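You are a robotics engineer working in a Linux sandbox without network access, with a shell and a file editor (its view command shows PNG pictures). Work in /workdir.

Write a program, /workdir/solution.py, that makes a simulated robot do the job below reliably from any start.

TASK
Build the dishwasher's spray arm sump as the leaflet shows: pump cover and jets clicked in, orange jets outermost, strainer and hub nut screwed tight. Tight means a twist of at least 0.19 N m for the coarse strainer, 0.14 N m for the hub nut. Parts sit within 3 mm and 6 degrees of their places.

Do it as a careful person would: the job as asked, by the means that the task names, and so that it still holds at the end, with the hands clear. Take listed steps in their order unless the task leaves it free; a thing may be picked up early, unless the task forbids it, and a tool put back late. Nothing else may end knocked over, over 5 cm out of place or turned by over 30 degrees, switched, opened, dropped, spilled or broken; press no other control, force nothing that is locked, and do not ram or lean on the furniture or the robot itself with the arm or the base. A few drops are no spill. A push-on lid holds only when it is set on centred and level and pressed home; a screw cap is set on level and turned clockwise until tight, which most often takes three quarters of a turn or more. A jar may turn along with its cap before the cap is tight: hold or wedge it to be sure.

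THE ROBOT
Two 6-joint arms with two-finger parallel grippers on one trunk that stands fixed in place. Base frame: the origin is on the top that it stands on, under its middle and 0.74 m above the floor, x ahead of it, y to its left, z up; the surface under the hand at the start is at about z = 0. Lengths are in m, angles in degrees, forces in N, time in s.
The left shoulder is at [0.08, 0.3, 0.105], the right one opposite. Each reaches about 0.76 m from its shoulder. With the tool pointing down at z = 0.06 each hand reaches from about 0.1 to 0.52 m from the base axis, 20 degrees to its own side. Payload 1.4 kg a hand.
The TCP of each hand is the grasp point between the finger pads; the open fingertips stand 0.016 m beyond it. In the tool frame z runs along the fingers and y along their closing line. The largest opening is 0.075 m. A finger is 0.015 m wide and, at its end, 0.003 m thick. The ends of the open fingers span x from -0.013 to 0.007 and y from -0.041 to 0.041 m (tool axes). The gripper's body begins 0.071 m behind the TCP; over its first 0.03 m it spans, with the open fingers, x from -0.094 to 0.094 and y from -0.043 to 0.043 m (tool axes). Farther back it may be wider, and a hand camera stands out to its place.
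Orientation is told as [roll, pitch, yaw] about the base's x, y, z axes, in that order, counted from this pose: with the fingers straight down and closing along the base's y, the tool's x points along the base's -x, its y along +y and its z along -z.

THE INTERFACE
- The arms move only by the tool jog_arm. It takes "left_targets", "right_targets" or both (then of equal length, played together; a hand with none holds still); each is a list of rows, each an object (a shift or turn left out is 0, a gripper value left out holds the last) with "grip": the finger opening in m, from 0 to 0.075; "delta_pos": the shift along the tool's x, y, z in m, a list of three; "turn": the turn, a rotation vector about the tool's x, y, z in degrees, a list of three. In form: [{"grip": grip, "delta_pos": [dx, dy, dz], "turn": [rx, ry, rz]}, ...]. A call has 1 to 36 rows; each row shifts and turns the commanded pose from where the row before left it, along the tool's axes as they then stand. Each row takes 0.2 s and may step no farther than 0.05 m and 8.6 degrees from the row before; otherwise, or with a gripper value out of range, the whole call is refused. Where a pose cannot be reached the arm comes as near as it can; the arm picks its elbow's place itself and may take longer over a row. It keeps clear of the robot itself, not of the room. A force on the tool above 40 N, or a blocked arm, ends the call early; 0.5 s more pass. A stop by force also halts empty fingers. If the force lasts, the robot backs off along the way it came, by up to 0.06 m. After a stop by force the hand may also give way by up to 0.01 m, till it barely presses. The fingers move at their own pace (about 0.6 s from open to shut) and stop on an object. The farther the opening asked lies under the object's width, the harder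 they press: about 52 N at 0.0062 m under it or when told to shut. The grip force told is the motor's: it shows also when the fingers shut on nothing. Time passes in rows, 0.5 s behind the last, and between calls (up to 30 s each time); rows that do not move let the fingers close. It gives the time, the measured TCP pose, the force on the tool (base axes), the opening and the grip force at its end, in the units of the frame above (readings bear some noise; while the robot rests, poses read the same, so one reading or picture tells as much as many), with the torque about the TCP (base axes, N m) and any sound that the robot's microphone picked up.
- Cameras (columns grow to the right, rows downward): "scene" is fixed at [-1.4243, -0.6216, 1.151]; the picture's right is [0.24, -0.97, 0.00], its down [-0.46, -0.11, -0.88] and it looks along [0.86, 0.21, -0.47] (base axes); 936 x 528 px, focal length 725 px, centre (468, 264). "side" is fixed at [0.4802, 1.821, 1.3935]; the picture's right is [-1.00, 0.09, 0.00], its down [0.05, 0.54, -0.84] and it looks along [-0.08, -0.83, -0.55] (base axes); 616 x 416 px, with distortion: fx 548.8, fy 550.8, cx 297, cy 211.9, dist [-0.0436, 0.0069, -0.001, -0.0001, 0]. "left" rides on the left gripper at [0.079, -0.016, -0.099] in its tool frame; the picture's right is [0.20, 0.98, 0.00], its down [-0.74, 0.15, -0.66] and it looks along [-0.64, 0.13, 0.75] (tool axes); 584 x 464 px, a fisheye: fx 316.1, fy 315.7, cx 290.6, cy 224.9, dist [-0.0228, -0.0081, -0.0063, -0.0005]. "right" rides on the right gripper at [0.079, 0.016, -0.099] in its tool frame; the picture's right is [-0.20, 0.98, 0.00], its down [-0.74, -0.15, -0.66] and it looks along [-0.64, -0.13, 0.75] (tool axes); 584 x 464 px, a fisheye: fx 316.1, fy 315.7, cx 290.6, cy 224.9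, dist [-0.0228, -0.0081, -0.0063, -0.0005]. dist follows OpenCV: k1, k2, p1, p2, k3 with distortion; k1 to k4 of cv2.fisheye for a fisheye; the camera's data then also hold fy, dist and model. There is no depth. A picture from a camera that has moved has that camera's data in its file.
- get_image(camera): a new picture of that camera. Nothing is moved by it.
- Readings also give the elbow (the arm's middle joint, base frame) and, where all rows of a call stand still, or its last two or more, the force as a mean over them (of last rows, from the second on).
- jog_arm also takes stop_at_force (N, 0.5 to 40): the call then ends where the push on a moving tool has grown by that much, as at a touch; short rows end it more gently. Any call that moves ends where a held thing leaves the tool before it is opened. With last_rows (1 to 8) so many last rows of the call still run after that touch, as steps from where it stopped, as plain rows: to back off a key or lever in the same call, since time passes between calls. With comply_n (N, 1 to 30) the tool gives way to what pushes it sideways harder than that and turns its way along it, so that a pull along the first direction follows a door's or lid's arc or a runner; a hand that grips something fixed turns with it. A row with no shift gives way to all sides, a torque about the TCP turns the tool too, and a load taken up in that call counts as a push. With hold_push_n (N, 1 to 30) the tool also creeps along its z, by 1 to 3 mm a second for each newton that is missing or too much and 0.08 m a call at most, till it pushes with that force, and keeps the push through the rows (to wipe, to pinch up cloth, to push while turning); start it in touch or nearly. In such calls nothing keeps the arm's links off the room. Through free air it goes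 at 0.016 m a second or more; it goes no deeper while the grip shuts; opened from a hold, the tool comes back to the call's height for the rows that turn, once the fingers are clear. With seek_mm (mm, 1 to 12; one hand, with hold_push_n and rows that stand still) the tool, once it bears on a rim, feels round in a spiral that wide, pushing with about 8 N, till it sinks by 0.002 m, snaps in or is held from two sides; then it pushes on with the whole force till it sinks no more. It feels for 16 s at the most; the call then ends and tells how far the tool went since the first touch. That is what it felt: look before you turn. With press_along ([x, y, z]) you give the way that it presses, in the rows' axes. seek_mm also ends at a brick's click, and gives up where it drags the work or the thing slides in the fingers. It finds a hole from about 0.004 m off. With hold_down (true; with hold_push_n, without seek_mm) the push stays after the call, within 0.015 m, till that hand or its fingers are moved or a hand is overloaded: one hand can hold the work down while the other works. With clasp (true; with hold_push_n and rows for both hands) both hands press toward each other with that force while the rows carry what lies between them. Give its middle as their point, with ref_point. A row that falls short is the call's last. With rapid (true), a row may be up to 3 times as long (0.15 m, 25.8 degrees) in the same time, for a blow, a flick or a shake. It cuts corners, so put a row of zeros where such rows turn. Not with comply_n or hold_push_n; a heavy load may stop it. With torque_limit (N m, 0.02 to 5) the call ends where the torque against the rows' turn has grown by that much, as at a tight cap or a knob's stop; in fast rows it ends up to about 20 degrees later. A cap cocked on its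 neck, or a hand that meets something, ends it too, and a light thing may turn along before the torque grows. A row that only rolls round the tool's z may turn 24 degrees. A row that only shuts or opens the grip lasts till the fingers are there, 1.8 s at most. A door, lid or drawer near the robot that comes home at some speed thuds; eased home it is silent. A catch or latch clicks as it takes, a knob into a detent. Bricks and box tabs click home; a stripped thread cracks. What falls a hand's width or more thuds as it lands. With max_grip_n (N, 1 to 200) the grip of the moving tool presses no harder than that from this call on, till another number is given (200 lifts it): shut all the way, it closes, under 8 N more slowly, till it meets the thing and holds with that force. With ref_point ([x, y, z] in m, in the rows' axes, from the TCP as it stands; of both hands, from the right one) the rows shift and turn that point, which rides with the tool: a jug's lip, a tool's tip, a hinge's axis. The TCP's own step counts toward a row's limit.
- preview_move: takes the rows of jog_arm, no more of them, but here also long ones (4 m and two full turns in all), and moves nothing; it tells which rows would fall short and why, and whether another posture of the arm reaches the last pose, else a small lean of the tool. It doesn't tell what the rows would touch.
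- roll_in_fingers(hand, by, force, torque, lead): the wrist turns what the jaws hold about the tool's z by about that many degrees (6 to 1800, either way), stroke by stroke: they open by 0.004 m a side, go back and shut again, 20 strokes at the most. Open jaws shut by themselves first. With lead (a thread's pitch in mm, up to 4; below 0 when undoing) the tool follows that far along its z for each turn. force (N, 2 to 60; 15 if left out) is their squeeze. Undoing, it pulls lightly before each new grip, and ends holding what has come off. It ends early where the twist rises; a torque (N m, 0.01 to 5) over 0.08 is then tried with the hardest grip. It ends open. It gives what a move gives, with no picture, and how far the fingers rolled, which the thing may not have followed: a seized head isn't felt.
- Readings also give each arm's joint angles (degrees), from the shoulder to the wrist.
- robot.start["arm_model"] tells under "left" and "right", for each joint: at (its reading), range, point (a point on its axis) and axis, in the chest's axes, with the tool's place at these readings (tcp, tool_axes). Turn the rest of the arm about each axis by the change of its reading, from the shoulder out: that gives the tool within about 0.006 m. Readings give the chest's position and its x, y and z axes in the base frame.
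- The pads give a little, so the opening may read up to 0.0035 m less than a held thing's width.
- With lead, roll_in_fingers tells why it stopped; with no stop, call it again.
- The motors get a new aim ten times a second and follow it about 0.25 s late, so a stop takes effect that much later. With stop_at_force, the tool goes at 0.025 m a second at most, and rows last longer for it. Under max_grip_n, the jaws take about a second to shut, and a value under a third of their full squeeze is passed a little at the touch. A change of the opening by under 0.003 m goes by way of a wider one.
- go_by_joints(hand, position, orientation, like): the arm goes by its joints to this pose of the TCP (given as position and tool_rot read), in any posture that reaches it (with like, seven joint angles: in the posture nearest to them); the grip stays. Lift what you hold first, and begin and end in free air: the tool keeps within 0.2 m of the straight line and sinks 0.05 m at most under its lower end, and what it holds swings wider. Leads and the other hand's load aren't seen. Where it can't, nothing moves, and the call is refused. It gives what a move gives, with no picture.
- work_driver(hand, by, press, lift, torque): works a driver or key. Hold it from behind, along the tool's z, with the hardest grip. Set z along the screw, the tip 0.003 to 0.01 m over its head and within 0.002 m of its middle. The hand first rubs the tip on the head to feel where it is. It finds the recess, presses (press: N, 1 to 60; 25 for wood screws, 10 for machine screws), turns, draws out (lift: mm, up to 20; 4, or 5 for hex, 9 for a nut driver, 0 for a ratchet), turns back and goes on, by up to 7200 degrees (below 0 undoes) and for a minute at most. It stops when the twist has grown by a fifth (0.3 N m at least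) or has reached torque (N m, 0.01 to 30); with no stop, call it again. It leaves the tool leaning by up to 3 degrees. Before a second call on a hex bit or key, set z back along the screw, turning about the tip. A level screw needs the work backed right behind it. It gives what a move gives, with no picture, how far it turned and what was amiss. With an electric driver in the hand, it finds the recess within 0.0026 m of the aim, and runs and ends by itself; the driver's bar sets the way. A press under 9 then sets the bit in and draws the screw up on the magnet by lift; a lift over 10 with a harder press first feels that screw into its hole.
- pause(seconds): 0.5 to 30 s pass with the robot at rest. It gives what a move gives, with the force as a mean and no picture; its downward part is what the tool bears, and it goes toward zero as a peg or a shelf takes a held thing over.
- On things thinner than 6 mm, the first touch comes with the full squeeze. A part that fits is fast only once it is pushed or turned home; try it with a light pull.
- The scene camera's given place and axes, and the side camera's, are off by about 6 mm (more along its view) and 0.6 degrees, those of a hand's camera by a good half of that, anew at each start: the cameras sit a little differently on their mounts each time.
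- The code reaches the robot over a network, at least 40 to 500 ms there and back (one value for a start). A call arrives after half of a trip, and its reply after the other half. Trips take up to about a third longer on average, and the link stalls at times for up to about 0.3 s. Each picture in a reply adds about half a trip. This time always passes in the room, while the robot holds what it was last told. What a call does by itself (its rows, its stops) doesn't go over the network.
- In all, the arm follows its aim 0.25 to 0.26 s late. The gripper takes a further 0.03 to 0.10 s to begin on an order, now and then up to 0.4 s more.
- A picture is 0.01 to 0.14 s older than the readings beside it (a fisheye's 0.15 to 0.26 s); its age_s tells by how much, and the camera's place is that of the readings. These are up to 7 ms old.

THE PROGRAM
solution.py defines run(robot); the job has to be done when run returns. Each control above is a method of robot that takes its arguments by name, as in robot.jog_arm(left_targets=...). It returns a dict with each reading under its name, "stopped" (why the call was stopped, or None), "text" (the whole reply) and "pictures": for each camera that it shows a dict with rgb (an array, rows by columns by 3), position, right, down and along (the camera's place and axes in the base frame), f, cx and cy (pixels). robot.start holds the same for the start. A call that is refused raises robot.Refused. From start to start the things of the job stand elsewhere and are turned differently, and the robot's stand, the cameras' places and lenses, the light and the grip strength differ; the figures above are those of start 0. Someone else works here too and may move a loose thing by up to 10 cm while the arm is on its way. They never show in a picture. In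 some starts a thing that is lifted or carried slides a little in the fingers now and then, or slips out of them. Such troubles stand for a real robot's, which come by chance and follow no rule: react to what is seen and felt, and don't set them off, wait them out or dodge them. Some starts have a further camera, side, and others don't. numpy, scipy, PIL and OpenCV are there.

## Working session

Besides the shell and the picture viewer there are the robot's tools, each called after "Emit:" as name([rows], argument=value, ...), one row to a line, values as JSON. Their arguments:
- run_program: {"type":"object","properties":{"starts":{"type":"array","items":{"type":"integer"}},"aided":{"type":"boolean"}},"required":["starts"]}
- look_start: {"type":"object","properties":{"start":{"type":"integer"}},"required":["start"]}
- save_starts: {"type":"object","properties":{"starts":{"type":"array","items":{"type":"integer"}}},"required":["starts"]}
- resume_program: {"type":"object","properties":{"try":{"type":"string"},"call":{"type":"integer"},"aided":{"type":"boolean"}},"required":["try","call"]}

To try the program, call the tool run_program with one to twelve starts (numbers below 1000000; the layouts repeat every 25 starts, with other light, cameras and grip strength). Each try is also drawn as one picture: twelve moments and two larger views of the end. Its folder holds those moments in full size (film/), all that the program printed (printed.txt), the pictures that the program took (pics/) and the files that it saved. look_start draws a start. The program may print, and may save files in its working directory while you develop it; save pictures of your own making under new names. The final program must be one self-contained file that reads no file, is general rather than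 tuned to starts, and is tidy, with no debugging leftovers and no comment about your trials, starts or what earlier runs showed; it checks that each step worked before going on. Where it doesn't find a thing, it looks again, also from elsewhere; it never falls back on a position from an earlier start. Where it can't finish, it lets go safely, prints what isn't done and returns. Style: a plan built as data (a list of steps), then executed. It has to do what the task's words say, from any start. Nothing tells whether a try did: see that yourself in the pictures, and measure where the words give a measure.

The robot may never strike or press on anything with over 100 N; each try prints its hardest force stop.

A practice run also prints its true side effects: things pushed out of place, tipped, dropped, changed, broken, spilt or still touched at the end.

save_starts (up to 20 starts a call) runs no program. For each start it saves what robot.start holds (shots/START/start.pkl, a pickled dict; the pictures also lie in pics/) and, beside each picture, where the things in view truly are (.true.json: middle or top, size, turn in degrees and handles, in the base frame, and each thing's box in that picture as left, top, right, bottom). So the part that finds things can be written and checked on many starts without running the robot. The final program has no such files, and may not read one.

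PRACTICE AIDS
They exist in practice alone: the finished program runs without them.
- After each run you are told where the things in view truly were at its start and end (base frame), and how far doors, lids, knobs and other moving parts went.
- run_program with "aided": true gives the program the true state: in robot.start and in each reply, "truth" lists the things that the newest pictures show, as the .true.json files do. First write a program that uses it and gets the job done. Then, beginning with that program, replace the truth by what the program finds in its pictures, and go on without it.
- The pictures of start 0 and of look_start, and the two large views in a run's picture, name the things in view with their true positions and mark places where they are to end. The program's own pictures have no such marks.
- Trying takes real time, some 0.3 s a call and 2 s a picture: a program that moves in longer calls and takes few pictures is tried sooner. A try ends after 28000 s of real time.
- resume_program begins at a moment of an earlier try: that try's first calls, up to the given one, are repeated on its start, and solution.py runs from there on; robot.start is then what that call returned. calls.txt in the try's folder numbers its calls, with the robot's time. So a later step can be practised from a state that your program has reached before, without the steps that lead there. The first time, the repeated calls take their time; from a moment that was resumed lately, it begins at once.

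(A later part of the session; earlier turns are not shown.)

```bash
cd /workdir; cat src/h_room* src/i_kinds* src/j_finding*
```

```text
from c_gripper import *  # DEV


# ---------------------------------------------------------------- keeping clear

class Room:
    """A height map of all that stands on the table. What is clear here is clear straight up, too."""

    CORNER, SIZE = np.array([-0.15, -0.85]), (1400, 900)
    MARGINS = np.array([0, 2, 4, 6, 9, 13, 20])

    def __init__(self, solids):
        top = np.zeros(self.SIZE, np.uint8)
        pieces = [carry(pose, piece) for shape, pose in solids for piece in shape.pieces()]
        for piece in sorted(pieces, key=lambda points: points[:, 2].max()):
            hull = cv2.convexHull(np.rint((piece[:, :2] - self.CORNER) / MM).astype(np.int32))
            cv2.fillConvexPoly(top, hull, int(np.clip(round(piece[:, 2].max() / MM), 0, 255)))
        self.levels = []
        for margin in range(self.MARGINS[-1] + 1):
            if margin in self.MARGINS:
                self.levels.append(top.ravel())
            top = cv2.dilate(top, cv2.getStructuringElement(margin % 2, (3, 3)))

    def cells(self, points):
        cell = np.clip(np.rint((points[..., :2] - self.CORNER) / MM), 0, np.flip(self.SIZE) - 1)
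        return (cell[..., 1] * self.SIZE[1] + cell[..., 0]).astype(int)

    def height(self, points):
        return self.levels[0][self.cells(points)] * MM

    def clearance(self, poses, points):
        """For each pose, how many mm its points keep clear sideways, and half of that downward."""
        points = carry(poses, points)
        cells, heights = self.cells(points), np.minimum(points[..., 2] / MM, 254)
        kept, left = np.full(len(poses), -1), np.arange(len(poses))
        for margin, level in zip(self.MARGINS, self.levels):
            left = left[(heights[left] >= level[cells[left]] + margin / 2).all(1)]
            kept[left] = margin
        return kept
from g_parts import *  # DEV
from f_arm import *  # DEV


# ---------------------------------------------------------------- kinds of things, and the plan

ALL_ROUND, ANY_LEAN = range(0, 360, 15), range(-180, 180, 5)


class Pinch:
    """A place to hold a part by, in mm: the point between the pads, the width there, and how far the
    fingertips pass it. The yaws and leans of the hand are those that the part's own body allows.
    The cost tells how much it is shunned. An endwise pinch shuts along the axis of a lying part."""

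    def __init__(self, centre, width, depth, yaws=ALL_ROUND, leans=ANY_LEAN, cost=0, endwise=False):
        self.centre, self.width, self.cost = np.array(centre) * MM, width * MM, cost
        self.opening, self.slack = min(OPEN, 1.15 * self.width + 0.011), SLACK
        self.all_round, self.endwise = yaws is ALL_ROUND, endwise
        self.yaw, lean = np.array(list(product(yaws, leans))).T
        turns = about(0, 90 * endwise) @ about(2, self.yaw) @ FINGERS_DOWN @ about(1, -lean)
        self.tools = frame(self.centre, turns) @ frame(Z * (depth * MM - TIP))

    def narrow(self):
        """The same pinch for a tight spot: the jaws open less, and the arm comes nearer its limits."""
        twin = copy(self)
        twin.opening, twin.slack, twin.cost = self.width + 0.007, SLACK / 2, self.cost + 12
        return twin


@dataclass(eq=False)
class Kind:
    """Seen from above it is a patch of paint, of such half sizes and so high. It may come to rest
    at any of its tilts, and may be set down at any of its lays. The period is the turn about its
    own axis after which it looks the same, 0 if it is round. A snug thing, once placed, has no play."""
    name: str
    shape: Shape
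    patch: tuple = ()
    pinches: tuple = ()
    squeeze: float = 30
    tilts: tuple = (0,)
    lays: tuple = (0,)
    period: float = 0
    snug: bool = False

    def __post_init__(self):
        self.pieces = [np.vstack([piece, filled(piece, 0.012)]) for piece in self.shape.pieces()
                       if self.pinches]
        corners = np.vstack(self.shape.pieces())
        self.corners, self.height = corners, corners[:, 2].max()
        self.middle, self.stands = Z * self.height / 2, 0 in self.lays

    def resting(self, spot, turns):
        """The poses, so turned, in which its middle is above the spot and it reaches down to it."""
        drop = ((self.corners - self.middle) @ turns[..., 2, :, None]).min(-2)
        return frame(spot - turns @ self.middle - Z * drop, turns)


@dataclass(eq=False)
class Thing:
    kind: Kind
    pose: np.ndarray
    placed: bool = False

    @property
    def solid(self):
        return self.kind.shape, self.pose

    @property
    def middle(self):
        return carry(self.pose, self.kind.middle)

    def stand(self, axis, yaw):
        """Takes it to stand upright on an upright axis, as high as it was."""
        foot = np.append(axis[:2], self.middle[2]) - self.kind.middle
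        self.pose = frame(foot, about(2, yaw))


TUB = Kind("tub", tub_shape(), (GREY, (80, 125), 55), period=360, snug=True)
JIG, BEHIND = Kind("board", board_shape(), snug=True), Kind("back", behind_board_shape())
CUP = Kind("cup", cup_shape(), (GREY, (26,), 85))
BOTTLE = Kind("bottle", bottle_shape(), (BLACK, (12,), 108))
VALVE = Kind("check valve", valve_shape(), (RED, (10,), 20), [Pinch((0, 0, 22), 19.3, 3)], 20,
             (0, 90), (50, 70, 90), snug=True)
IMPELLER = Kind("impeller", impeller_shape(), (GREEN, (17,), 10), [
    Pinch((0, 0, 19.5), 14, 3, leans=range(-55, 96, 5)),
    Pinch((0, 0, 2), 34.5, 3, cost=8)], 20, (0, 35, 115, 180), (0, 15, 30, 45, 55, 115), snug=True)
COVER = Kind("pump cover", cover_shape(), (WHITE, (28,), 22), [Pinch((0, 0, 16), 55.2, 6)], 40,
             (0, 90, 180), (0, 20, 90, 105), snug=True)
SCREEN = Kind("steel screen", screen_shape(), (GREY, (119, 74), 8), [
    Pinch((13.2, -30.3, 16), 50, 6, (90, 270), range(-35, 41, 5)),
    Pinch((13.2, -30.3, 16), 10, 6, (0, 180), range(-35, 41, 5))], 200, period=360)
FILTER = Kind("fine filter", filter_shape(), (YELLOW, (29,), 55), [Pinch((0, 0, 55), 56.1, 4)], 45,
              (0, 90, 180), (0, 15, 90, 105))
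STRAINER = Kind("coarse strainer", strainer_shape(), (BLACK, (28,), 35), [
    Pinch((0, 0, 54), 11.2, 5, (0, 180), range(-45, 66, 5)),
    Pinch((0, 0, 54), 41.2, 5, (90, 270), range(-45, 66, 5)),
    Pinch((0, 0, 41.7), 55.4, 5),
    Pinch((0, 0, 30), 60.1, 6, (0, 180), cost=10, endwise=True)], 40, (0, 84), (0, 12, 84), 180)
WASHER = Kind("thrust washer", washer_shape(), (WHITE, (16,), 8), [Pinch((0, 0, 2), 32.2, 3)], 20)
SPRAY_ARM = Kind("spray arm", spray_arm_shape(), (WHITE, (148, 18), 14), [
    Pinch((x, 0, 10.5), width, 4, (0, 180), range(-40, 46, 5), abs(x) / 6)
    for x, width in ((0, 44.2), (-72, 37.4), (72, 37.4), (-112, 33), (112, 33))], 200, period=180)
POKE = Pinch((112, 0, 3), 0, 0, leans=range(-45, 46, 5))
NUT = Kind("hub nut", nut_shape(), (BLACK, (17,), 15), [Pinch((0, 0, 12), 32.2, 4)], 40,
           (0, 90, 180), (0, 20, 90, 105, 118))
BLUE_JET, ORANGE_JET = (Kind(name, jet_shape(paint), (paint, (8,), 21), [Pinch((0, 0, 17), 15.4, 3)], 40,
                             (0, 90), (50, 70, 90))
                        for name, paint in (("blue jet", BLUE), ("orange jet", ORANGE)))


@dataclass(eq=False)
class Step:
    """What is done with a part, and where its foot belongs, in mm in the frames of the things that
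    it goes into. Heights are over that seat: at the gates the hand stops and looks, at the entry
    the part meets its hole, which has so much play, at the rest it is let go, and under the depth
    it counts as in. The touch helps it past a rim, and the push clicks it home, both in N."""
    action: str
    kind: Kind
    seat: dict
    gates: tuple = ()
    entry: float = 0
    play: float = 1
    depth: float = 2.5
    yaws: tuple = ALL_ROUND
    rest: float = 0
    touch: float = 6
    push: float = 0
    torque: float = 0

    def __str__(self):
        return f"{self.action} the {self.kind.name}"

    @property
    def rise(self):
        return (self.gates[1] - self.rest) * MM

    def admits(self, off):
        """Tells if a part that is so many mm off its seat has gone in."""
        return np.hypot(*off[:2]) < 2.2 * self.play + 1 and -8 < off[2] < self.depth


def jet_steps(kind, hole):
    """A pair of jets, for which the spray arm must first lie about in line."""
    return [Step("align", SPRAY_ARM, HUB, yaws=(90,), play=7)] + [
        Step("click", kind, {SPRAY_ARM: (x, 0, 8.2)}, (32, 15), 8, 0.8, push=15) for x in (-hole, hole)]


HUB = {TUB: (*POST, SHOULDER + 5)}
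PLAN = [
    Step("insert", VALVE, {TUB: (*VALVE_SEAT, 30.5)}, (38, 20), 13, 2),
    Step("insert", IMPELLER, {TUB: (*PUMP, 26)}, (38, 20), 14),
    Step("click", COVER, {TUB: (*PUMP, 29)}, (44, 16), 7.5, push=18),
    Step("insert", SCREEN, {TUB: (0, 0, 68.7)}, (98, 52, 26), 6.5, 1.5, 3, yaws=(-90,)),
    Step("insert", FILTER, {TUB: (*WELL, 26), SCREEN: (-74, -10, -42.7)}, (72, 54), 46, 1.5, touch=4),
    Step("screw", STRAINER, {FILTER: (0, 0, 22)}, (64, 47), 40, 2, 14, rest=6, touch=5, torque=0.19),
    Step("insert", WASHER, {TUB: (*POST, SHOULDER + 1)}, (56, 40), 33, depth=7, rest=4),
    Step("insert", SPRAY_ARM, HUB, (52, 36), 29),
    Step("screw", NUT, {TUB: (*POST, 132)}, (36, 20), 12.8, depth=14, rest=12.3, torque=0.14),
    *jet_steps(BLUE_JET, JET_HOLES[0]),
    *jet_steps(BLUE_JET, JET_HOLES[1]),
    *jet_steps(ORANGE_JET, JET_HOLES[2]),
    Step("align", SPRAY_ARM, HUB, yaws=(90,), play=1.2),
]
from i_kinds import *  # DEV
from devlog import say  # DEV


# ---------------------------------------------------------------- finding things

CELL = 0.0025
GRID = np.stack(np.meshgrid(np.arange(0.05, 0.68, CELL), np.arange(-0.8, 0.45, CELL), 0), -1)[:, :, 0]


def stains(views, paint, points, known):
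    """For each point, the share of the views that see the paint there; near ones count more."""
    stained, seen = 0, 0.5
    for view in views:
        sight, clear = view.eye - points, view.beside(known)
        weight = np.abs(sight[..., 2]) / (sight ** 2).sum(-1) ** 2
        masks = sample(np.dstack([clear, clear & view.stain(paint)]).astype(np.float32), view.project(points))
        stained, seen = stained + weight * masks[..., 1], seen + weight * masks[..., 0]
    return (stained / seen).astype(np.float32)


def patch_filter(sizes, yaw):
    """Weighs a round or oblong patch against the band around it."""
    band = 6 + min(sizes) / 3
    reach = int((np.linalg.norm(sizes) + band) * MM / CELL) + 1
    cells = np.stack(np.meshgrid(*[np.arange(-reach, reach + 1)] * 2), -1) * CELL / MM @ about(2, yaw)[:2, :2]
    outside = (np.abs(cells) - sizes).max(-1) if len(sizes) == 2 else np.hypot(*cells.T) - sizes[0]
    inside, around = outside <= 0, (outside > 2) & (outside <= band)
    return inside / inside.sum() - 1.5 * around / around.sum()


def spots(views, kind, floor, known=()):
    """Places and yaws at which the views show a patch like that of this kind, the likeliest first.
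    The floor tells the height of each cell, and is below zero where nothing is sought."""
    paint, sizes, height = kind.patch
    shares = stains(views, paint, GRID + Z * (floor[..., None] + height * MM), known)
    yaws = range(0, 180, 6) if len(sizes) == 2 else [0]
    fits = np.array([cv2.filter2D(shares, -1, patch_filter(sizes, yaw), borderType=cv2.BORDER_CONSTANT)
                     for yaw in yaws])
    best = fits.max(0) * (floor >= 0)
    while best.max() > 0.1:
        cell = np.unravel_index(best.argmax(), best.shape)
        say('   spot', kind.name, float(best.max()), GRID[cell] * 1000, yaws[fits[:, cell[0], cell[1]].argmax()])  # DEV
        yield GRID[cell] + Z * floor[cell], yaws[fits[:, cell[0], cell[1]].argmax()]
        best[np.linalg.norm(GRID - GRID[cell], axis=-1) < (min(sizes) + 8) * MM] = 0


def best_views(views, kind, pose, others, count=3):
    def worth(view):
        return len(view.visible(kind.shape, pose, others).point) / np.linalg.norm(view.eye - pose[:3, 3]) ** 2
    return sorted(views, key=worth)[-count:]


def merit(match):
    return match.count * (1 - 0.4 / max(match.support, 0.01))


def identify(views, kind, spot, yaw, others, perched):
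    """The best match among the ways in which a thing of this kind can lie, or be perched, on the spot."""
    views = best_views(views, kind, kind.resting(spot, about(2, yaw)), others)
    step = 45 if len(kind.patch[1]) == 1 else 180
    matches = []
    for tilt in range(20, 180, 28) if perched else kind.tilts:
        turns = [about(2, toward) @ about(1, tilt) @ about(2, yaw + own)
                 for toward in (range(0, 360, 30) if tilt % 180 else [0])
                 for own in range(0, kind.period or 1, step)]
        for pose in kind.resting(spot + Z * 0.003, np.array(turns)):
            if perched:
                ways = freedom(carry(pose, kind.middle), (0.01, 0.01, 0.018), 10)
                pose = search(views[-1], kind.shape, pose, ways, others, keep=1).pose
            ways = freedom(carry(pose, kind.middle), 0.005, (8, 8, 12 if step < 90 or tilt else 3))
            matches.append(refine(views, kind.shape, pose, ways, others, (8, 6, 4, 3, 2, 1.5)))
        say('     tilt', tilt, [(round(merit(m)), round(m.support, 2), round(angle_between(m.pose[:3, 2], Z))) for m in sorted(matches[-len(turns):], key=merit)[::-1][:3]].__repr__().replace('np.float64', ''))  # DEV
    best = max(matches, key=merit).pose
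    ways = freedom(carry(best, kind.middle), 0.002, 4)
    matches += [refine(views, kind.shape, best @ frame(rotation=about(2, own)), ways, others, (6, 4, 3, 2, 1.5))
                for own in range(0, kind.period if step < 90 else 0, 10)]
    return max(matches, key=merit)


def find(views, kind, floor, known, others, perched=False):
    """Where a thing of this kind lies beside the known pieces, or None."""
    matches = []
    for spot, yaw in islice(spots(views, kind, floor, known), 3 if perched else 8):
        match = identify(views, kind, spot, yaw, others, perched)
        if merit(match) > np.interp(match.support, (0.5, 0.63), (55, 18)):
            matches.append(match)
            if match.support > 0.65:
                break
    say('  find', kind.name, [x for m in matches for x in (m.support * 100, m.count, *carry(m.pose, kind.middle) * 1000, angle_between(m.pose[:3, 2], Z))])  # DEV
    return max(matches, key=merit).pose if matches else None


def find_sump(view, sump, ways, last=None):
    """Where the sump stands, as far as a view that may be off in these ways tells, or None.
    If it was seen before, it is sought there, and then as far around as it can have been pushed."""
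    guesses = [frame(spot, about(2, yaw + turn))
               for spot, yaw in islice(spots([view], TUB, np.zeros(GRID.shape[:2])), 3) for turn in (0, 180)]
    if last is not None:
        pushes = sorted(product(np.arange(-4, 5) * 0.025, np.arange(-4, 5) * 0.025, [0]), key=np.linalg.norm)
        guesses = [last, *(guess for guess in guesses if gap(guess, last)[0] < 0.13 and gap(guess, last)[1] < 45),
                   *shifted(last, pushes[:61])]
    places = []
    for guess in guesses:
        free = np.vstack([freedom(guess[:3, 3], (0.012, 0.012, 0), (0, 0, 4)) * (guess is not last), ways])
        match = search(view, sump, guess, free, keep=3)
        say('  sump', guess is last, match.support, int(match.count), match.pose[:3, 3] * 1000, bearing(match.pose[:3, 0]))  # DEV
        if match.support > 0.46 and match.count > (90 if last is not None else 250):
            amounts = np.linalg.lstsq(free.T, twist_of(match.pose @ inverse(guess)), rcond=None)[0]
            pose = last if guess is last else screw(amounts[:6] @ free[:6]) @ guess
            places.append((match.count * (1.15 if guess is last else 1), pose))
            if match.support > 0.55:
                break
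    return max(places, key=lambda place: place[0], default=(0, None))[1]
```

```bash
cd /workdir; ls runs/025_start218 runs/029_start218 | head -40; sed -n '180,200p' runs/025_start218/calls.txt | cut -c1-400
```

```text
runs/025_start218:
calls.txt
film
film.png
pics
printed.txt
solution.py

runs/029_start218:
calls.txt
film
film.png
printed.txt
solution.py
180 339.3 s jog_arm
181 339.6 s get_image
182 342.0 s jog_arm
183 343.8 s jog_arm
184 346.1 s jog_arm
185 348.3 s jog_arm
186 350.8 s jog_arm
187 352.0 s jog_arm
188 353.8 s jog_arm
189 356.2 s jog_arm
190 357.5 s jog_arm
191 359.3 s jog_arm
192 360.5 s jog_arm
193 360.9 s get_image
194 363.1 s jog_arm
195 369.4 s jog_arm
196 370.6 s jog_arm
197 371.8 s jog_arm
198 373.9 s jog_arm
199 374.2 s get_image
200 378.4 s jog_arm
```

```bash
cd /workdir; cat /tmp/a.py; cat dev/state.py; ls dev; cat dev/mc.py
```

```text
import sys; sys.path.insert(0,'/workdir/dev')
from state import *
import glob
ns=sorted(int(p[-8:-4]) for p in glob.glob('/workdir/runs/026_start215/v/*.pkl'));print(ns)
job,v=load('026_start215',70+2)
c=job.arm.chain; np.set_printoptions(precision=3)
print(c.base,c.low,c.high,c.links,c.shoulder,c.wrist)
for t in job.bench.things: print(t.kind.name,np.round(t.middle*1000),np.round(t.pose[:3,2],2))
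imp=job.bench.one(IMPELLER); room=job.bench.room(imp)
for p in IMPELLER.pinches:
  for pinch in (p,p.narrow()):
    P=imp.pose@pinch.tools
    down=P[:,2,2]<-.3
    sl=c.slack(P); slb=np.min([c.slack(P),c.slack(P@BACK),c.slack(shifted(P,Z*.015))],0)
    opened,shut=job.arm.points(pinch.opening),job.arm.points(pinch.width)
    ends=[q[q[:,2]>TIP-.012] for q in (opened,shut)]
    tips=room.clearance(P,np.vstack(ends)); body=np.minimum(room.clearance(P,opened[opened[:,2]<=TIP-.012]),room.clearance(P@BACK,opened))
    ok=down&(tips>=0)&(body>=0)
    print('pinch',pinch.width,pinch.opening,'n',len(P),'clear',ok.sum())
    for i in np.argsort(-np.where(ok,slb,-99))[:8]:
        j=c.solve(P[i]);pose,pts,_=c.posture(j)
        print('  yaw',pinch.yaw[i],'slack %.1f %.1f'%(sl[i],slb[i]),'tips',tips[i],'body',body[i],'j',np.round(j),'as read',np.round(job.arm.solve(P[i])),'self %.0f'%(c.off_itself(pose,pts)*1000),'z',np.round(P[i][:3,2],2))
"""rebuilds a Job from a logged view"""
from vw import *
from fake import Fake
import n_job,m_choosing,devlog,time,os
from n_job import *
os.chdir('/tmp')
def load(run,n):
    v=lv(R(run),n);job=Job(Fake(0));b=job.bench
    T=[Thing(KINDS[k],p,pl) if k in KINDS else b.robot for k,p,pl in v.d['things']]
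    b.robot.pose=v.d['things'][0][1];b.things=T;b.located=True
    a=job.arm;a.drift.state,a.drift.covariance,a.drift.play=v.d['drift'];a.joints=v.d['joints'];a.drift.joints=a.joints;a.mount=v.d['mount'];a.reckon();a.opening=v.d['opening']
    if v.d['held'] is not None: b.held=T[v.d['held']];b.hold=b.first_hold=v.d['hold']
    return job,v
__pycache__
ar
arm1.py
ba0.pkl
ba0.py
base.py
build
cam.py
ds.py
expl.py
fake.py
findtest.py
fing0.py
fing1.py
fit.py
heldviews.py
holdtest.py
insump.py
jets.py
kin1.py
kin2.py
kin3.py
knocks.py
ld.py
lg
loc5.py
mc.py
mont.py
moves.py
parts1.py
plantest.py
py
refind.py
refit.py
reloc.py
replay218.py
replay218b.py
replay218c.py
replay218d.py
replay218e.py
replay218f.py
scr1.py
selfc.py
selfc2.py
st1.py
st2.py
st3.py
state.py
stub.py
sump1.py
sv.py
t1.py
t2.py
t3.py
t4.py
t5.py
tp
tw
undef.py
vw.py
"""planning on random layouts: mc.py first count"""
from fake import Fake
import sys,time,os,n_job,m_choosing,devlog
from n_job import *
os.chdir('/tmp');m_choosing.say=lambda *a:None
np.set_printoptions(precision=0,suppress=True,linewidth=200)
J=frame((.431,-.1597,0))
def on_board(p): q=(p-J[:3,3])*1000;return BOARD_LOW[0]<q[0]<BOARD_HIGH[0] and BOARD_LOW[1]<q[1]<BOARD_HIGH[1]
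def settle(kind,xy,turn,base):
    """lowest rest over a few extra tilts"""
    best=None;pts=np.vstack(kind.pieces)-kind.middle
    lim=50 if kind is IMPELLER else 14 if kind is SPRAY_ARM else 24
    for to in range(0,360,15):
        for tl in ([0] if to else [])+[]: pass
        for tl in range(0 if to==0 else 2,lim,2):
            R=spin(heading(to)*tl)@turn;P=pts@R.T+[*xy,0];z=(base.height(P)-P[:,2]).max()+tl*1e-5
            if best is None or z<best[0]: best=z,R
    z,R=best;return frame(np.array([*xy,z])-R@kind.middle,R)
def free(b,kind,pose,thing=None):
    solids=[t.solid for t in b.things if t is not thing and t.kind is not JIG]
    P=carry(pose,np.vstack(kind.pieces));r=Room(solids)
    lv=r.levels[3][r.cells(P)]
    return lv.max()==0 and b.room(thing).height(P).max()<0.019
def layout(job,rng):
    b=job.bench
    for t in b.things[1:]: t.pose=J
    add=lambda k,x,y,z,yaw=0:b.things.append(Thing(k,frame(np.array([x,y,z])*MM,about(2,yaw))))
    add(SCREEN,373,195,26);add(CUP,253,-610,0);add(BOTTLE,338,-615,0);add(FILTER,481,-360,18);add(VALVE,323,-500,20.5);add(WASHER,263,-498,26)
    for x in (265,323):
        for y,k in ((-355,BLUE_JET),(-403,ORANGE_JET),(-451,BLUE_JET)): add(k,x,y,22)
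    base=Room([b.one(JIG).solid])
    for k in (SPRAY_ARM,STRAINER,COVER,IMPELLER,NUT):
        for _ in range(300):
            if k is SPRAY_ARM: xy=rng.uniform((.16,-.26),(.30,-.04));R=about(2,rng.normal(90,22))
            else:
                xy=rng.uniform((.15,-.56),(.31,-.07)) if rng.random()<.55 else rng.uniform((.355,-.615),(.505,-.33))
                tl=0 if rng.random()<.7 else rng.choice([t for t in k.tilts if t>60])
                R=about(2,rng.uniform(0,360))@about(1,tl)@about(2,rng.uniform(0,360))
            if not free(b,k,k.resting(np.array([*xy,.02]),R)): continue
            pose=settle(k,xy,R,base)
            if free(b,k,pose): b.things.append(Thing(k,pose));break
    t=rng.choice([t for t in b.things if t.kind in (FILTER,SCREEN,CUP,BOTTLE,SPRAY_ARM)])
    for _ in range(50):
        pose=shifted(t.pose,heading(rng.uniform(0,360))*rng.uniform(.04,.1))
        if t.kind.pinches and t.kind is not SPRAY_ARM and on_board(pose[:3,3]) and free(b,t.kind,pose,t): t.pose=pose;break
def route(job,start,goal,pinch,thing,hold=None):
    a=job.arm;a.pose=start;pts=a.points(pinch.opening if hold is None else pinch.width)
    if hold is not None: pts=np.vstack([pts,carry(hold,np.vstack(thing.kind.pieces))])
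    return a.route(goal,job.bench.room(*([thing] if hold is not None else [])),pts) is not None
for n in range(int(sys.argv[1]),int(sys.argv[1])+int(sys.argv[2])) if __name__=='__main__' else ():
    job=Job(Fake(0));b=job.bench;a=job.arm;P=job.planner;layout(job,np.random.default_rng(n));home=a.chain.pose(np.array(VANTAGES[0],float));out=[]
    for step in PLAN[:9]:
        ts=[t for t in b.loose() if t.kind is step.kind]
        if not ts: b.things.append(Thing(step.kind,P.seats(step)[0],True));continue
        t=ts[0];job.hand.daring=0;desc='%s %s axis %s'%(t.kind.name,t.middle*1000,t.pose[:3,2]*100);laid=0
        for k in range(9):
            g=None if t.kind.stands and laid<2 and angle_between(t.pose[:3,2],Z)>60 else P.best_grasp(t,step)
            try: h,pose,(pinch,tool)=(1,None,g) if g else P.best_lay(t,step)
            except Trouble as e:
                if job.hand.daring==6 and k>=3: out.append('NONE '+desc+' laid %d'%laid);break
                continue
            lad=a.ladder(t.pose@tool@BACK)
            if not route(job,home,lad[min(6,len(lad)-1)],pinch,t): out.append('noroute-to '+desc)
            if g:
                sc=P.rate_seats(step,tool[None],pinch,b.room(t))[:,0];lad=a.ladder(shifted(P.seats(step)[sc.argmax()],Z*step.gates[1]*MM)@tool)
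                goal=lad[min(len(lad)-1,round((step.gates[0]-step.gates[1])/10))]
            else: goal=shifted(pose,Z*.03)@tool
            if not route(job,shifted(t.pose@tool,Z*.015),goal,pinch,t,inverse(tool)): out.append('noroute-with '+desc+str(bool(g)))
            if g:
                if job.hand.daring or laid>2: out.append('hard d%d laid %d '%(job.hand.daring,laid)+desc)
                break
            laid+=1;tilt=angle_between(pose[:3,2],Z);st=0 if tilt<60 and t.kind.stands else min(t.kind.tilts,key=lambda r:abs(r-90))
            t.pose=t.kind.resting(carry(pose,t.kind.middle)*[1,1,0]+Z*carry(pose,t.kind.corners)[:,2].min(),spin(unit(swing(Z,pose[:3,2]))*(st-tilt))@pose[:3,:3])
        else: out.append('LOOP '+desc)
        t.pose=P.seats(step)[0];t.placed=True
    print(n,' | '.join(out),flush=True)
```

```bash
cd /workdir; dev/py /tmp/a.py 2>&1 | tail -60; ls runs/026_start215 | head; grep -n "=====\|TROUBLE\|grasp \| lay " runs/026_start215/dev.txt | cut -c1-220 | head -60
```

```text
[3, 5, 7, 9, 11, 13, 15, 17, 19, 22, 24, 27, 32, 34, 37, 40, 48, 52, 54, 56, 58, 60, 62, 64, 66, 68, 70, 72, 74, 76, 86, 98, 100, 102, 104, 106, 108, 110, 112, 114, 116, 118, 120, 122, 124, 126, 128, 130, 132, 134, 136, 138, 140, 142, 144, 146, 148, 150, 152, 154, 156, 158, 160, 162, 164, 166, 168, 170, 172, 174, 176, 178, 180, 182, 184, 186, 188, 190, 192, 194, 196, 198, 200, 202, 204]
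[ 0.06 -0.3   0.  ] [-148.006  -88.001    8.     -74.241  -88.002 -117.992] [172.994 117.999 161.242 101.759  87.998 118.008] [0.264 0.252 0.074] [0.02  0.105] [-0.044 -0.    -0.166]
robot [  8.  11. 199.] [-0.01 -0.    1.  ]
tub [ 431. -167.   72.] [0. 0. 1.]
board [ 431. -167.   16.] [0. 0. 1.]
back [ 431. -167.  135.] [0. 0. 1.]
check valve [ 391. -168.   44.] [0. 0. 1.]
steel screen [387. 193.  41.] [ 0.01 -0.03  1.  ]
spray arm [ 272. -170.   25.] [ 0.01 -0.01  1.  ]
cup [ 234. -608.   47.] [0.01 0.01 1.  ]
bottle [ 319. -617.   63.] [0.01 0.01 1.  ]
fine filter [ 473. -370.   50.] [-0.03  0.02  1.  ]
pump cover [ 171. -372.   15.] [0.02 0.02 1.  ]
coarse strainer [ 436. -575.   32.] [0.   0.02 1.  ]
impeller [ 201. -312.   21.] [-0.66  0.04  0.75]
hub nut [ 433. -497.   31.] [-0.02  0.02  1.  ]
thrust washer [ 249. -497.   30.] [ 0.01 -0.    1.  ]
blue jet [ 311. -453.   34.] [-0. -0.  1.]
blue jet [ 253. -450.   34.] [-0.01 -0.05  1.  ]
blue jet [ 257. -355.   35.] [ 0.01 -0.    1.  ]
blue jet [ 315. -357.   34.] [ 0.   -0.02  1.  ]
orange jet [ 313. -405.   34.] [-0.   -0.03  1.  ]
orange jet [ 255. -403.   35.] [ 0.   -0.02  1.  ]
pinch 0.014 0.0271 n 744 clear 26
  yaw 165 slack 2.2 2.2 tips 9 body 9 j [-14.  -2. 117.  79.   8.   3.] as read [-15.  -2. 118.  77.   8.   6.] self 4 z [-0.2   0.19 -0.96]
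  yaw 180 slack 2.1 2.1 tips 9 body 6 j [ -3.  -2. 117.  79.  -2.   0.] as read [ -3.  -4. 118.  76.  -1.   3.] self 4 z [-0.23 -0.02 -0.97]
  yaw 150 slack 1.3 1.3 tips 9 body 4 j [-26.   1. 118.  79.  17.   6.] as read [-26.   1. 118.  78.  17.   9.] self 3 z [-0.14  0.39 -0.91]
  yaw 195 slack 0.8 0.8 tips 9 body 0 j [  9.  -2. 118.  79. -11.  -3.] as read [  9.  -3. 119.  76. -10.  -0.] self 2 z [-0.22 -0.23 -0.95]
  yaw 165 slack -1.0 -1.0 tips 13 body 0 j [-15.  -7. 120.  76.   8.   3.] as read [-16.  -8. 121.  75.   9.   6.] self -2 z [-0.12  0.18 -0.98]
  yaw 150 slack -1.6 -1.6 tips 13 body 2 j [-26.  -5. 121.  77.  17.   5.] as read [-27.  -5. 121.  75.  18.   8.] self -3 z [-0.06  0.36 -0.93]
  yaw 135 slack -3.1 -3.1 tips 13 body 0 j [-37.  -1. 122.  77.  26.   7.] as read [-38.  -0. 121.  76.  26.  10.] self -6 z [ 0.04  0.52 -0.85]
  yaw 45 slack -42.9 -42.9 tips 13 body 0 j [ 32.   6. 120. 100. -23. 161.] as read [ 33.   4. 123.  97. -23. 162.] self 22 z [-0.36 -0.69 -0.63]
pinch 0.014 0.021 n 744 clear 28
  yaw 165 slack 2.2 2.2 tips 13 body 9 j [-14.  -2. 117.  79.   8.   3.] as read [-15.  -2. 118.  77.   8.   6.] self 4 z [-0.2   0.19 -0.96]
  yaw 180 slack 2.1 2.1 tips 9 body 6 j [ -3.  -2. 117.  79.  -2.   0.] as read [ -3.  -4. 118.  76.  -1.   3.] self 4 z [-0.23 -0.02 -0.97]
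  yaw 150 slack 1.3 1.3 tips 9 body 6 j [-26.   1. 118.  79.  17.   6.] as read [-26.   1. 118.  78.  17.   9.] self 3 z [-0.14  0.39 -0.91]
  yaw 195 slack 0.8 0.8 tips 9 body 0 j [  9.  -2. 118.  79. -11.  -3.] as read [  9.  -3. 119.  76. -10.  -0.] self 2 z [-0.22 -0.23 -0.95]
  yaw 165 slack -1.0 -1.0 tips 13 body 0 j [-15.  -7. 120.  76.   8.   3.] as read [-16.  -8. 121.  75.   9.   6.] self -2 z [-0.12  0.18 -0.98]
  yaw 150 slack -1.6 -1.6 tips 13 body 2 j [-26.  -5. 121.  77.  17.   5.] as read [-27.  -5. 121.  75.  18.   8.] self -3 z [-0.06  0.36 -0.93]
  yaw 135 slack -3.1 -3.1 tips 13 body 0 j [-37.  -1. 122.  77.  26.   7.] as read [-38.  -0. 121.  76.  26.  10.] self -6 z [ 0.04  0.52 -0.85]
  yaw 45 slack -42.9 -42.9 tips 13 body 0 j [ 32.   6. 120. 100. -23. 161.] as read [ 33.   4. 123.  97. -23. 162.] self 22 z [-0.36 -0.69 -0.63]
pinch 0.0345 0.050675 n 1728 clear 2
  yaw 0 slack -61.8 -61.9 tips 0 body 4 j [  -3.  -15.  126.   87.   -2. -180.] as read [  -4.  -16.  127.   85.   -2. -176.] self 23 z [-0.32 -0.01 -0.95]
  yaw 0 slack -62.0 -62.0 tips 0 body 6 j [  -3.   -9.  123.   90.   -2. -180.] as read [  -4.  -10.  124.   88.   -2. -177.] self 33 z [-0.4  -0.01 -0.92]
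  yaw 345 slack -53.2 -53.2 tips -1 body -1 j [ -10.   64.   80.  135.    2. -171.] as read [ -10.   63.   82.  132.    1. -172.] self 61 z [-0.97  0.2   0.16]
  yaw 345 slack -52.9 -52.9 tips -1 body -1 j [  -9.   68.   79.  137.    2. -171.] as read [  -9.   67.   80.  134.    1. -172.] self 57 z [-0.95  0.19  0.24]
  yaw 345 slack -52.7 -52.7 tips -1 body -1 j [  -9.   72.   77.  140.    1. -171.] as read [  -9.   71.   79.  137.    1. -171.] self 53 z [-0.93  0.17  0.32]
  yaw 345 slack -52.4 -52.4 tips -1 body -1 j [  -9.   75.   76.  143.    1. -170.] as read [  -9.   74.   78.  139.    0. -171.] self 49 z [-0.9   0.15  0.4 ]
  yaw 345 slack -52.2 -52.2 tips -1 body -1 j [  -8.   79.   75.  145.    0. -170.] as read [  -8.   78.   76.  142.   -0. -171.] self 45 z [-0.87  0.13  0.48]
  yaw 345 slack -51.9 -51.9 tips -1 body -1 j [  -8.   82.   74.  147.   -0. -170.] as read [  -8.   81.   76.  144.   -0. -171.] self 41 z [-0.83  0.11  0.55]
pinch 0.0345 0.0415 n 1728 clear 3
  yaw 0 slack -61.9 -61.9 tips 0 body 6 j [ -3.  -4. 120.  92.  -2. 180.] as read [  -4.   -5.  121.   90.   -2. -177.] self 42 z [-0.48 -0.01 -0.88]
  yaw 0 slack -61.8 -61.9 tips 0 body 2 j [  -3.  -15.  126.   87.   -2. -180.] as read [  -4.  -16.  127.   85.   -2. -176.] self 23 z [-0.32 -0.01 -0.95]
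  yaw 0 slack -62.0 -62.0 tips 0 body 6 j [  -3.   -9.  123.   90.   -2. -180.] as read [  -4.  -10.  124.   88.   -2. -177.] self 33 z [-0.4  -0.01 -0.92]
  yaw 345 slack -53.2 -53.2 tips -1 body -1 j [ -10.   64.   80.  135.    2. -171.] as read [ -10.   63.   82.  132.    1. -172.] self 61 z [-0.97  0.2   0.16]
  yaw 345 slack -52.9 -52.9 tips -1 body -1 j [  -9.   68.   79.  137.    2. -171.] as read [  -9.   67.   80.  134.    1. -172.] self 57 z [-0.95  0.19  0.24]
  yaw 345 slack -52.7 -52.7 tips -1 body -1 j [  -9.   72.   77.  140.    1. -171.] as read [  -9.   71.   79.  137.    1. -171.] self 53 z [-0.93  0.17  0.32]
  yaw 345 slack -52.4 -52.4 tips -1 body -1 j [  -9.   75.   76.  143.    1. -170.] as read [  -9.   74.   78.  139.    0. -171.] self 49 z [-0.9   0.15  0.4 ]
  yaw 345 slack -52.2 -52.2 tips -1 body -1 j [  -8.   79.   75.  145.    0. -170.] as read [  -8.   78.   76.  142.   -0. -171.] self 45 z [-0.87  0.13  0.48]
calls.txt
dev.txt
film
film.png
pics
printed.txt
solution.py
v
1:===== insert check valve 0
135:grasp check valve width 19.30 tool z [-6.2 -22.7 -97.2] joints [-23.8 7.9 101.6 68.4 -13.5 99.1]
201:===== insert impeller 0
202:TROUBLE the impeller cannot be taken hold of where it lies 
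203:===== insert impeller 1
243:  lay 199.05 True [332.5 45.0 34.0] axis [25.0 -6.7 96.6]
244:grasp impeller width 14.00 tool z [-20.4 19.4 -96.0] joints [-14.2 -1.7 117.2 78.8 7.9 3.0]
295:TROUBLE the fingers do not get round the impeller 
296:===== insert impeller 2
335:TROUBLE the impeller cannot be taken hold of where it lies 
336:===== insert impeller 3
375:TROUBLE the impeller cannot be taken hold of where it lies 
376:===== insert impeller 4
415:TROUBLE the impeller cannot be taken hold of where it lies 
416:===== insert impeller 5
455:TROUBLE the impeller cannot be taken hold of where it lies 
456:===== insert impeller 6
495:TROUBLE the impeller cannot be taken hold of where it lies 
496:===== insert impeller 7
535:TROUBLE the impeller cannot be taken hold of where it lies 
```

```bash
cd /workdir; cat src/a_geometry.py src/c_gripper.py; sed -n 1,60p src/g_parts.py; cat dev/fake.py
```

```text
"""Builds the dishwasher's spray arm sump as the leaflet shows.

The hand cameras do all the measuring. Each picture is matched with edge models of the sump, its
board and the parts; that tells where the hand truly is, how a part sits in the fingers and how far
it is from its seat. Poses are 4 x 4 matrices, lengths are in m, the models' own sizes in mm.
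"""
from collections import namedtuple
from copy import copy
from dataclasses import dataclass
from functools import lru_cache
from itertools import combinations, islice, product

import cv2
import numpy as np
from scipy.spatial.transform import Rotation

MM = 0.001
X, Y, Z = np.eye(3)


# ---------------------------------------------------------------- geometry

def unit(v):
    v = np.asarray(v, float)
    return v / (np.linalg.norm(v, axis=-1, keepdims=True) + 1e-12)


def spin(rotvec):
    """Rotation matrix of a rotation vector in degrees."""
    return cv2.Rodrigues(np.radians(np.asarray(rotvec, float)))[0]


def spin_of(matrix):
    """Rotation vector in degrees of a rotation matrix."""
    return Rotation.from_matrix(matrix[:3, :3]).as_rotvec(degrees=True)


def about(axis, degrees):
    """Rotation matrices about the x, y or z axis, told as 0, 1 or 2."""
    angle, first, second = np.radians(degrees), (axis + 1) % 3, (axis + 2) % 3
    matrix = np.zeros(np.shape(angle) + (3, 3))
    matrix[..., axis, axis] = 1
    matrix[..., first, first] = matrix[..., second, second] = np.cos(angle)
    matrix[..., second, first], matrix[..., first, second] = np.sin(angle), -np.sin(angle)
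    return matrix


def frame(position=(0, 0, 0), rotation=np.eye(3)):
    batch = np.broadcast_shapes(np.shape(position)[:-1], np.shape(rotation)[:-2])
    pose = np.zeros(batch + (4, 4))
    pose[..., :3, :3], pose[..., :3, 3], pose[..., 3, 3] = rotation, position, 1
    return pose


def inverse(pose):
    return frame(-pose[:3, :3].T @ pose[:3, 3], pose[:3, :3].T)


def carry(pose, points):
    if pose.ndim == 3:
        return np.asarray(points, float) @ pose[:, :3, :3].transpose(0, 2, 1) + pose[:, None, :3, 3]
    return np.asarray(points, float) @ pose[:3, :3].T + pose[:3, 3]


def shifted(pose, by):
    return frame(by) @ pose


def turn_about(pivot, rotvec):
    rotation = spin(rotvec)
    return frame(pivot - rotation @ pivot, rotation)


def angle_between(a, b):
    return np.degrees(np.arccos(np.clip(unit(a) @ unit(b), -1, 1)))


def swing(a, b):
    """The shortest rotation vector that takes direction a to direction b."""
    return unit(np.cross(a, b)) * angle_between(a, b)


def heading(degrees):
    return about(2, degrees)[..., 0]


def bearing(v):
    return np.degrees(np.arctan2(v[..., 1], v[..., 0]))


def wrap(degrees, period=360):
    return (degrees + period / 2) % period - period / 2


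def between(a, b, share):
    """The pose that lies this share of the way from a to b."""
    rotation = spin(share * spin_of(b @ inverse(a))) @ a[:3, :3]
    return frame(a[:3, 3] + share * (b[:3, 3] - a[:3, 3]), rotation)


def gap(a, b):
    """Distance and angle between two poses."""
    return np.linalg.norm(a[:3, 3] - b[:3, 3]), np.linalg.norm(spin_of(b @ inverse(a)))
from b_shapes import *  # DEV


# ---------------------------------------------------------------- the gripper, in the tool frame

OPEN, TIP = 0.075, 0.016
FINGER_BACK = [(5.35, 2.8, 16), (5.9, 7.3, -11.4), (6.1, 24.8, -53.5)]
FINGER_FRONT = [(5.35, 0, 16), (5.4, 3.25, -58)]
FINGER_FAR = [(-5.35, 0, 16), (-17.5, 0.1, 3), (-51.9, 2.3, -36)]
FINGER_PIECES = [
    [(5.4, 0, 16), (5.4, 2.8, 16), (-5.4, 0, 16), (-5.4, 2.8, 16), (5.9, 7.3, -11.4),
     (5.4, 1, -11.4), (-17.5, 0, 3), (-30, 1, -11.4), (-30, 7, -11.4)],
    [(5.9, 7.3, -11.4), (5.4, 1, -11.4), (-30, 1, -11.4), (-30, 7, -11.4), (6.1, 25, -53),
     (6, 25.5, -76), (5.4, 3, -76), (-74, 3.5, -60), (-74, 25, -62)],
]
PALM = [(x, y, z) for x in (-90, 9) for y in (-48, 48) for z in (-68, -104)]


def finger_points(points, side, opening):
    return (np.array(points, float) + Y * opening / MM / 2) * [1, side, 1]


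def finger_shape(opening):
    shape = Shape()
    for side in (-1, 1):
        back, front, far = (finger_points(points, side, opening)
                            for points in (FINGER_BACK, FINGER_FRONT, FINGER_FAR))
        pad, slope = (0, -side, -0.06), (-1, 0, 0.7)
        for start, end, face, other, step in (
                (back[0], back[1], X, (0, side, 0.15), 2), (back[1], back[2], X, (0, side, 0.46), 2),
                (front[0], front[1], X, pad, 2), (front[0], back[0], X, Z, 1),
                (front[0], far[0], pad, Z, 1.5), (far[0], far[1], pad, slope, 2),
                (far[1], far[2], pad, slope, 3)):
            shape.line(start, end, face, other, BLACK, None, step)
    return shape


def filled(corners, step):
    """Points, about a step apart, along all lines between the corners of a convex piece."""
    points = np.vstack([np.linspace(a, b, int(np.linalg.norm(b - a) / step) + 2)
                        for a, b in combinations(np.array(corners, float), 2)])
    return points[np.unique(np.rint(points / step), axis=0, return_index=True)[1]]


@lru_cache(None)
def gripper_pieces(opening_mm):
    """Points on the convex pieces of the gripper that its camera sees."""
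    pieces = [(finger_points(piece, side, opening_mm * MM), step)
              for side in (-1, 1) for piece, step in zip(FINGER_PIECES, (4, 8))] + [(PALM, 20)]
    return [np.vstack([corners, filled(corners, step)]) * MM for corners, step in pieces]


@lru_cache(None)
def hand_points(side, opening_mm):
    """Points all over a hand, with the fingers' heels and racks, the wrist, the camera and its bar."""
    heel = [(x, y, -50) for x in (-96, -85, -74, -63) for y in (2, 10, 18, 26)]
    heels = np.vstack([finger_points(heel, sense, opening_mm * MM) for sense in (-1, 1)])
    racks = [(x, y, -60) for x in (-92, -81, -70) for y in range(-36, 37, 9)]
    camera = np.array([87, 17 if side == "right" else -17, -109])
    box = camera + 17 * unit(list(product((-1, 0, 1), repeat=3)))
    bar = np.linspace((-44, 0, -102), camera + 7 * Z, 14)
    wrist = [heading(angle) * 32 + (-44, 0, z) for angle in range(0, 360, 45) for z in (-125, -160, -195)]
    return np.vstack([*gripper_pieces(opening_mm), np.vstack([heels, racks, box, bar, wrist]) * MM])
from b_shapes import *  # DEV


# ---------------------------------------------------------------- the sump and its parts

# The sump's frame has its origin on the table under the tub's middle, y along the board.
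BOARD, RIM, FLOOR = 18, 75.3, 22
BOARD_LOW, BOARD_HIGH = (-207.8, -364.3), (91.2, 403.7)
PUMP, VALVE_SEAT, WELL, POST = (5.3, -68.3), (-39.7, -2.9), (-9.6, 74.4), (32.6, 0.1)
SHOULDER, STUD = 110.5, 144.3
JET_HOLDERS = [(x, y) for x in (-165.9, -107.9) for y in (-195.3, -243.3, -291.3)]
JET_HOLES, ARM_SIDE = (52, 92, 132), 16.2


def tub_shape():
    shape = Shape().solid((-80, -125, BOARD), (80, 125, FLOOR)).solid((-88, -75, BOARD), (-80, 75, 26))
    outer, inner = rectangle(79.7, 124.8), rectangle(76.9, 121.4)
    for index, side in enumerate((-Y, X, Y, -X)):
        ends, trim = (index, (index + 1) % 4), 6 * np.cross(Z, side)
        for corners, z, faces, paint, crease in (
                (outer, RIM, (Z, side), GREY, LIGHT), (inner, RIM, (Z, -side), LIGHT, LIGHT),
                (outer, BOARD, (side, -Z), GREY, None)):
            start, end = (np.append(corners[i], z) for i in ends)
            shape.line(start + trim, end - trim, *faces, paint, crease)
        wall = np.array([(*outer[ends[0]], BOARD), (*inner[ends[1]], RIM)])
        shape.solid(wall.min(0), wall.max(0))
    for at, z, radius, bore in ((PUMP, 36.4, 23.8, 20.3), (VALVE_SEAT, 43.4, 11.1, 6),
                                (WELL, 51.8, 33.25, 29.95)):
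        shape.circle(radius, z, LIGHT, at).hole(bore, z, at).tube(radius, FLOOR, z, at, bore)
    shape.circle(1.7, 39.8, LIGHT, PUMP)
    return shape.lathe([(16, FLOOR), (16, SHOULDER), (8, SHOULDER), (8, STUD)], EITHER, POST, crease=LIGHT)


def board_shape():
    middle, half = np.add(BOARD_HIGH, BOARD_LOW) / 2, np.subtract(BOARD_HIGH, BOARD_LOW) / 2
    shape = Shape().prism(rectangle(*half, middle), 0, BOARD, EITHER, step=8, foot=False)
    for at in JET_HOLDERS:
        shape.tube(10, BOARD, 30, at)
    shape.tube(10, BOARD, 33, (-107.9, -340)).solid((-188, -348, BOARD), (-148, -328, 26))
    for x in (-188, -151):
        shape.solid((x, -348, BOARD), (x + 3, -328, 31))
    return shape.solid((*BOARD_LOW, -10), (*BOARD_HIGH, BOARD))


def behind_board_shape():
    """The space behind the board is left to the leaflet and the tray."""
    shape = Shape().solid((BOARD_HIGH[0], -700, 0), (400, -225, 40))
    for level in range(9):
        shape.solid((117 + 12 * level, -195, 0), (400, 260, 30 * (level + 1)))
    return shape


# Each part's frame has its origin under its middle and z upward, as the part is to sit.

def valve_shape():
    return Shape().lathe([(3, 0), (5, 4), (5, 14.2), (9.65, 14.2), (9.65, 26.2), (8.2, 28.6)], RED)


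def impeller_shape():
    shape = Shape().lathe([(17.25, 0), (17.25, 3.1)], GREEN).tube(11, 3, 10)
"""kinematic stand-in, only to catch crashes before a real run"""
from fit import *
from e_chain import *
class Fake:
    class Refused(Exception): pass
    def __init__(s,n):
        s.start=pickle.load(open(f'/workdir/shots/{n}/start.pkl','rb'));s.T={h:tool_reading(s.start,h) for h in('left','right')}
        s.M={h:inverse(s.T[h])@camera_pose(s.start['pictures'][h]) for h in s.T};s.w=dict(left=.075,right=.075);s.t=0
    def reply(s):
        r=dict(stopped=None,text='',time=s.t)
        for h,T in s.T.items():
            r.update({h+'_position':T[:3,3],h+'_tool_rot':Rotation.from_matrix(T[:3,:3]@FINGERS_DOWN).as_euler('xyz',degrees=True),h+'_gripper_width':s.w[h],h+'_grip_force':0,h+'_contact_force':[0,0,0],h+'_wrist_torque':[0,0,0]})
        return r
    def jog_arm(s,**k):
        for h in s.T:
            rows=k.get(h+'_targets',[]);assert len(rows)<=36
            for r in rows:
                d,t=r.get('delta_pos',[0,0,0]),r.get('turn',[0,0,0]);assert np.linalg.norm(d)<=.05 and np.linalg.norm(t)<=8.6,r
                s.T[h]=s.T[h]@frame(d,spin(t));s.w[h]=r.get('grip',s.w[h]);s.t+=.2
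        s.t+=.5;return s.reply()
    def get_image(s,camera):
        p=dict(s.start['pictures'][camera]);C=s.T[camera]@s.M[camera];p.update(position=C[:3,3],right=C[:3,0],down=C[:3,1],along=C[:3,2]);return dict(pictures={camera:p})
```

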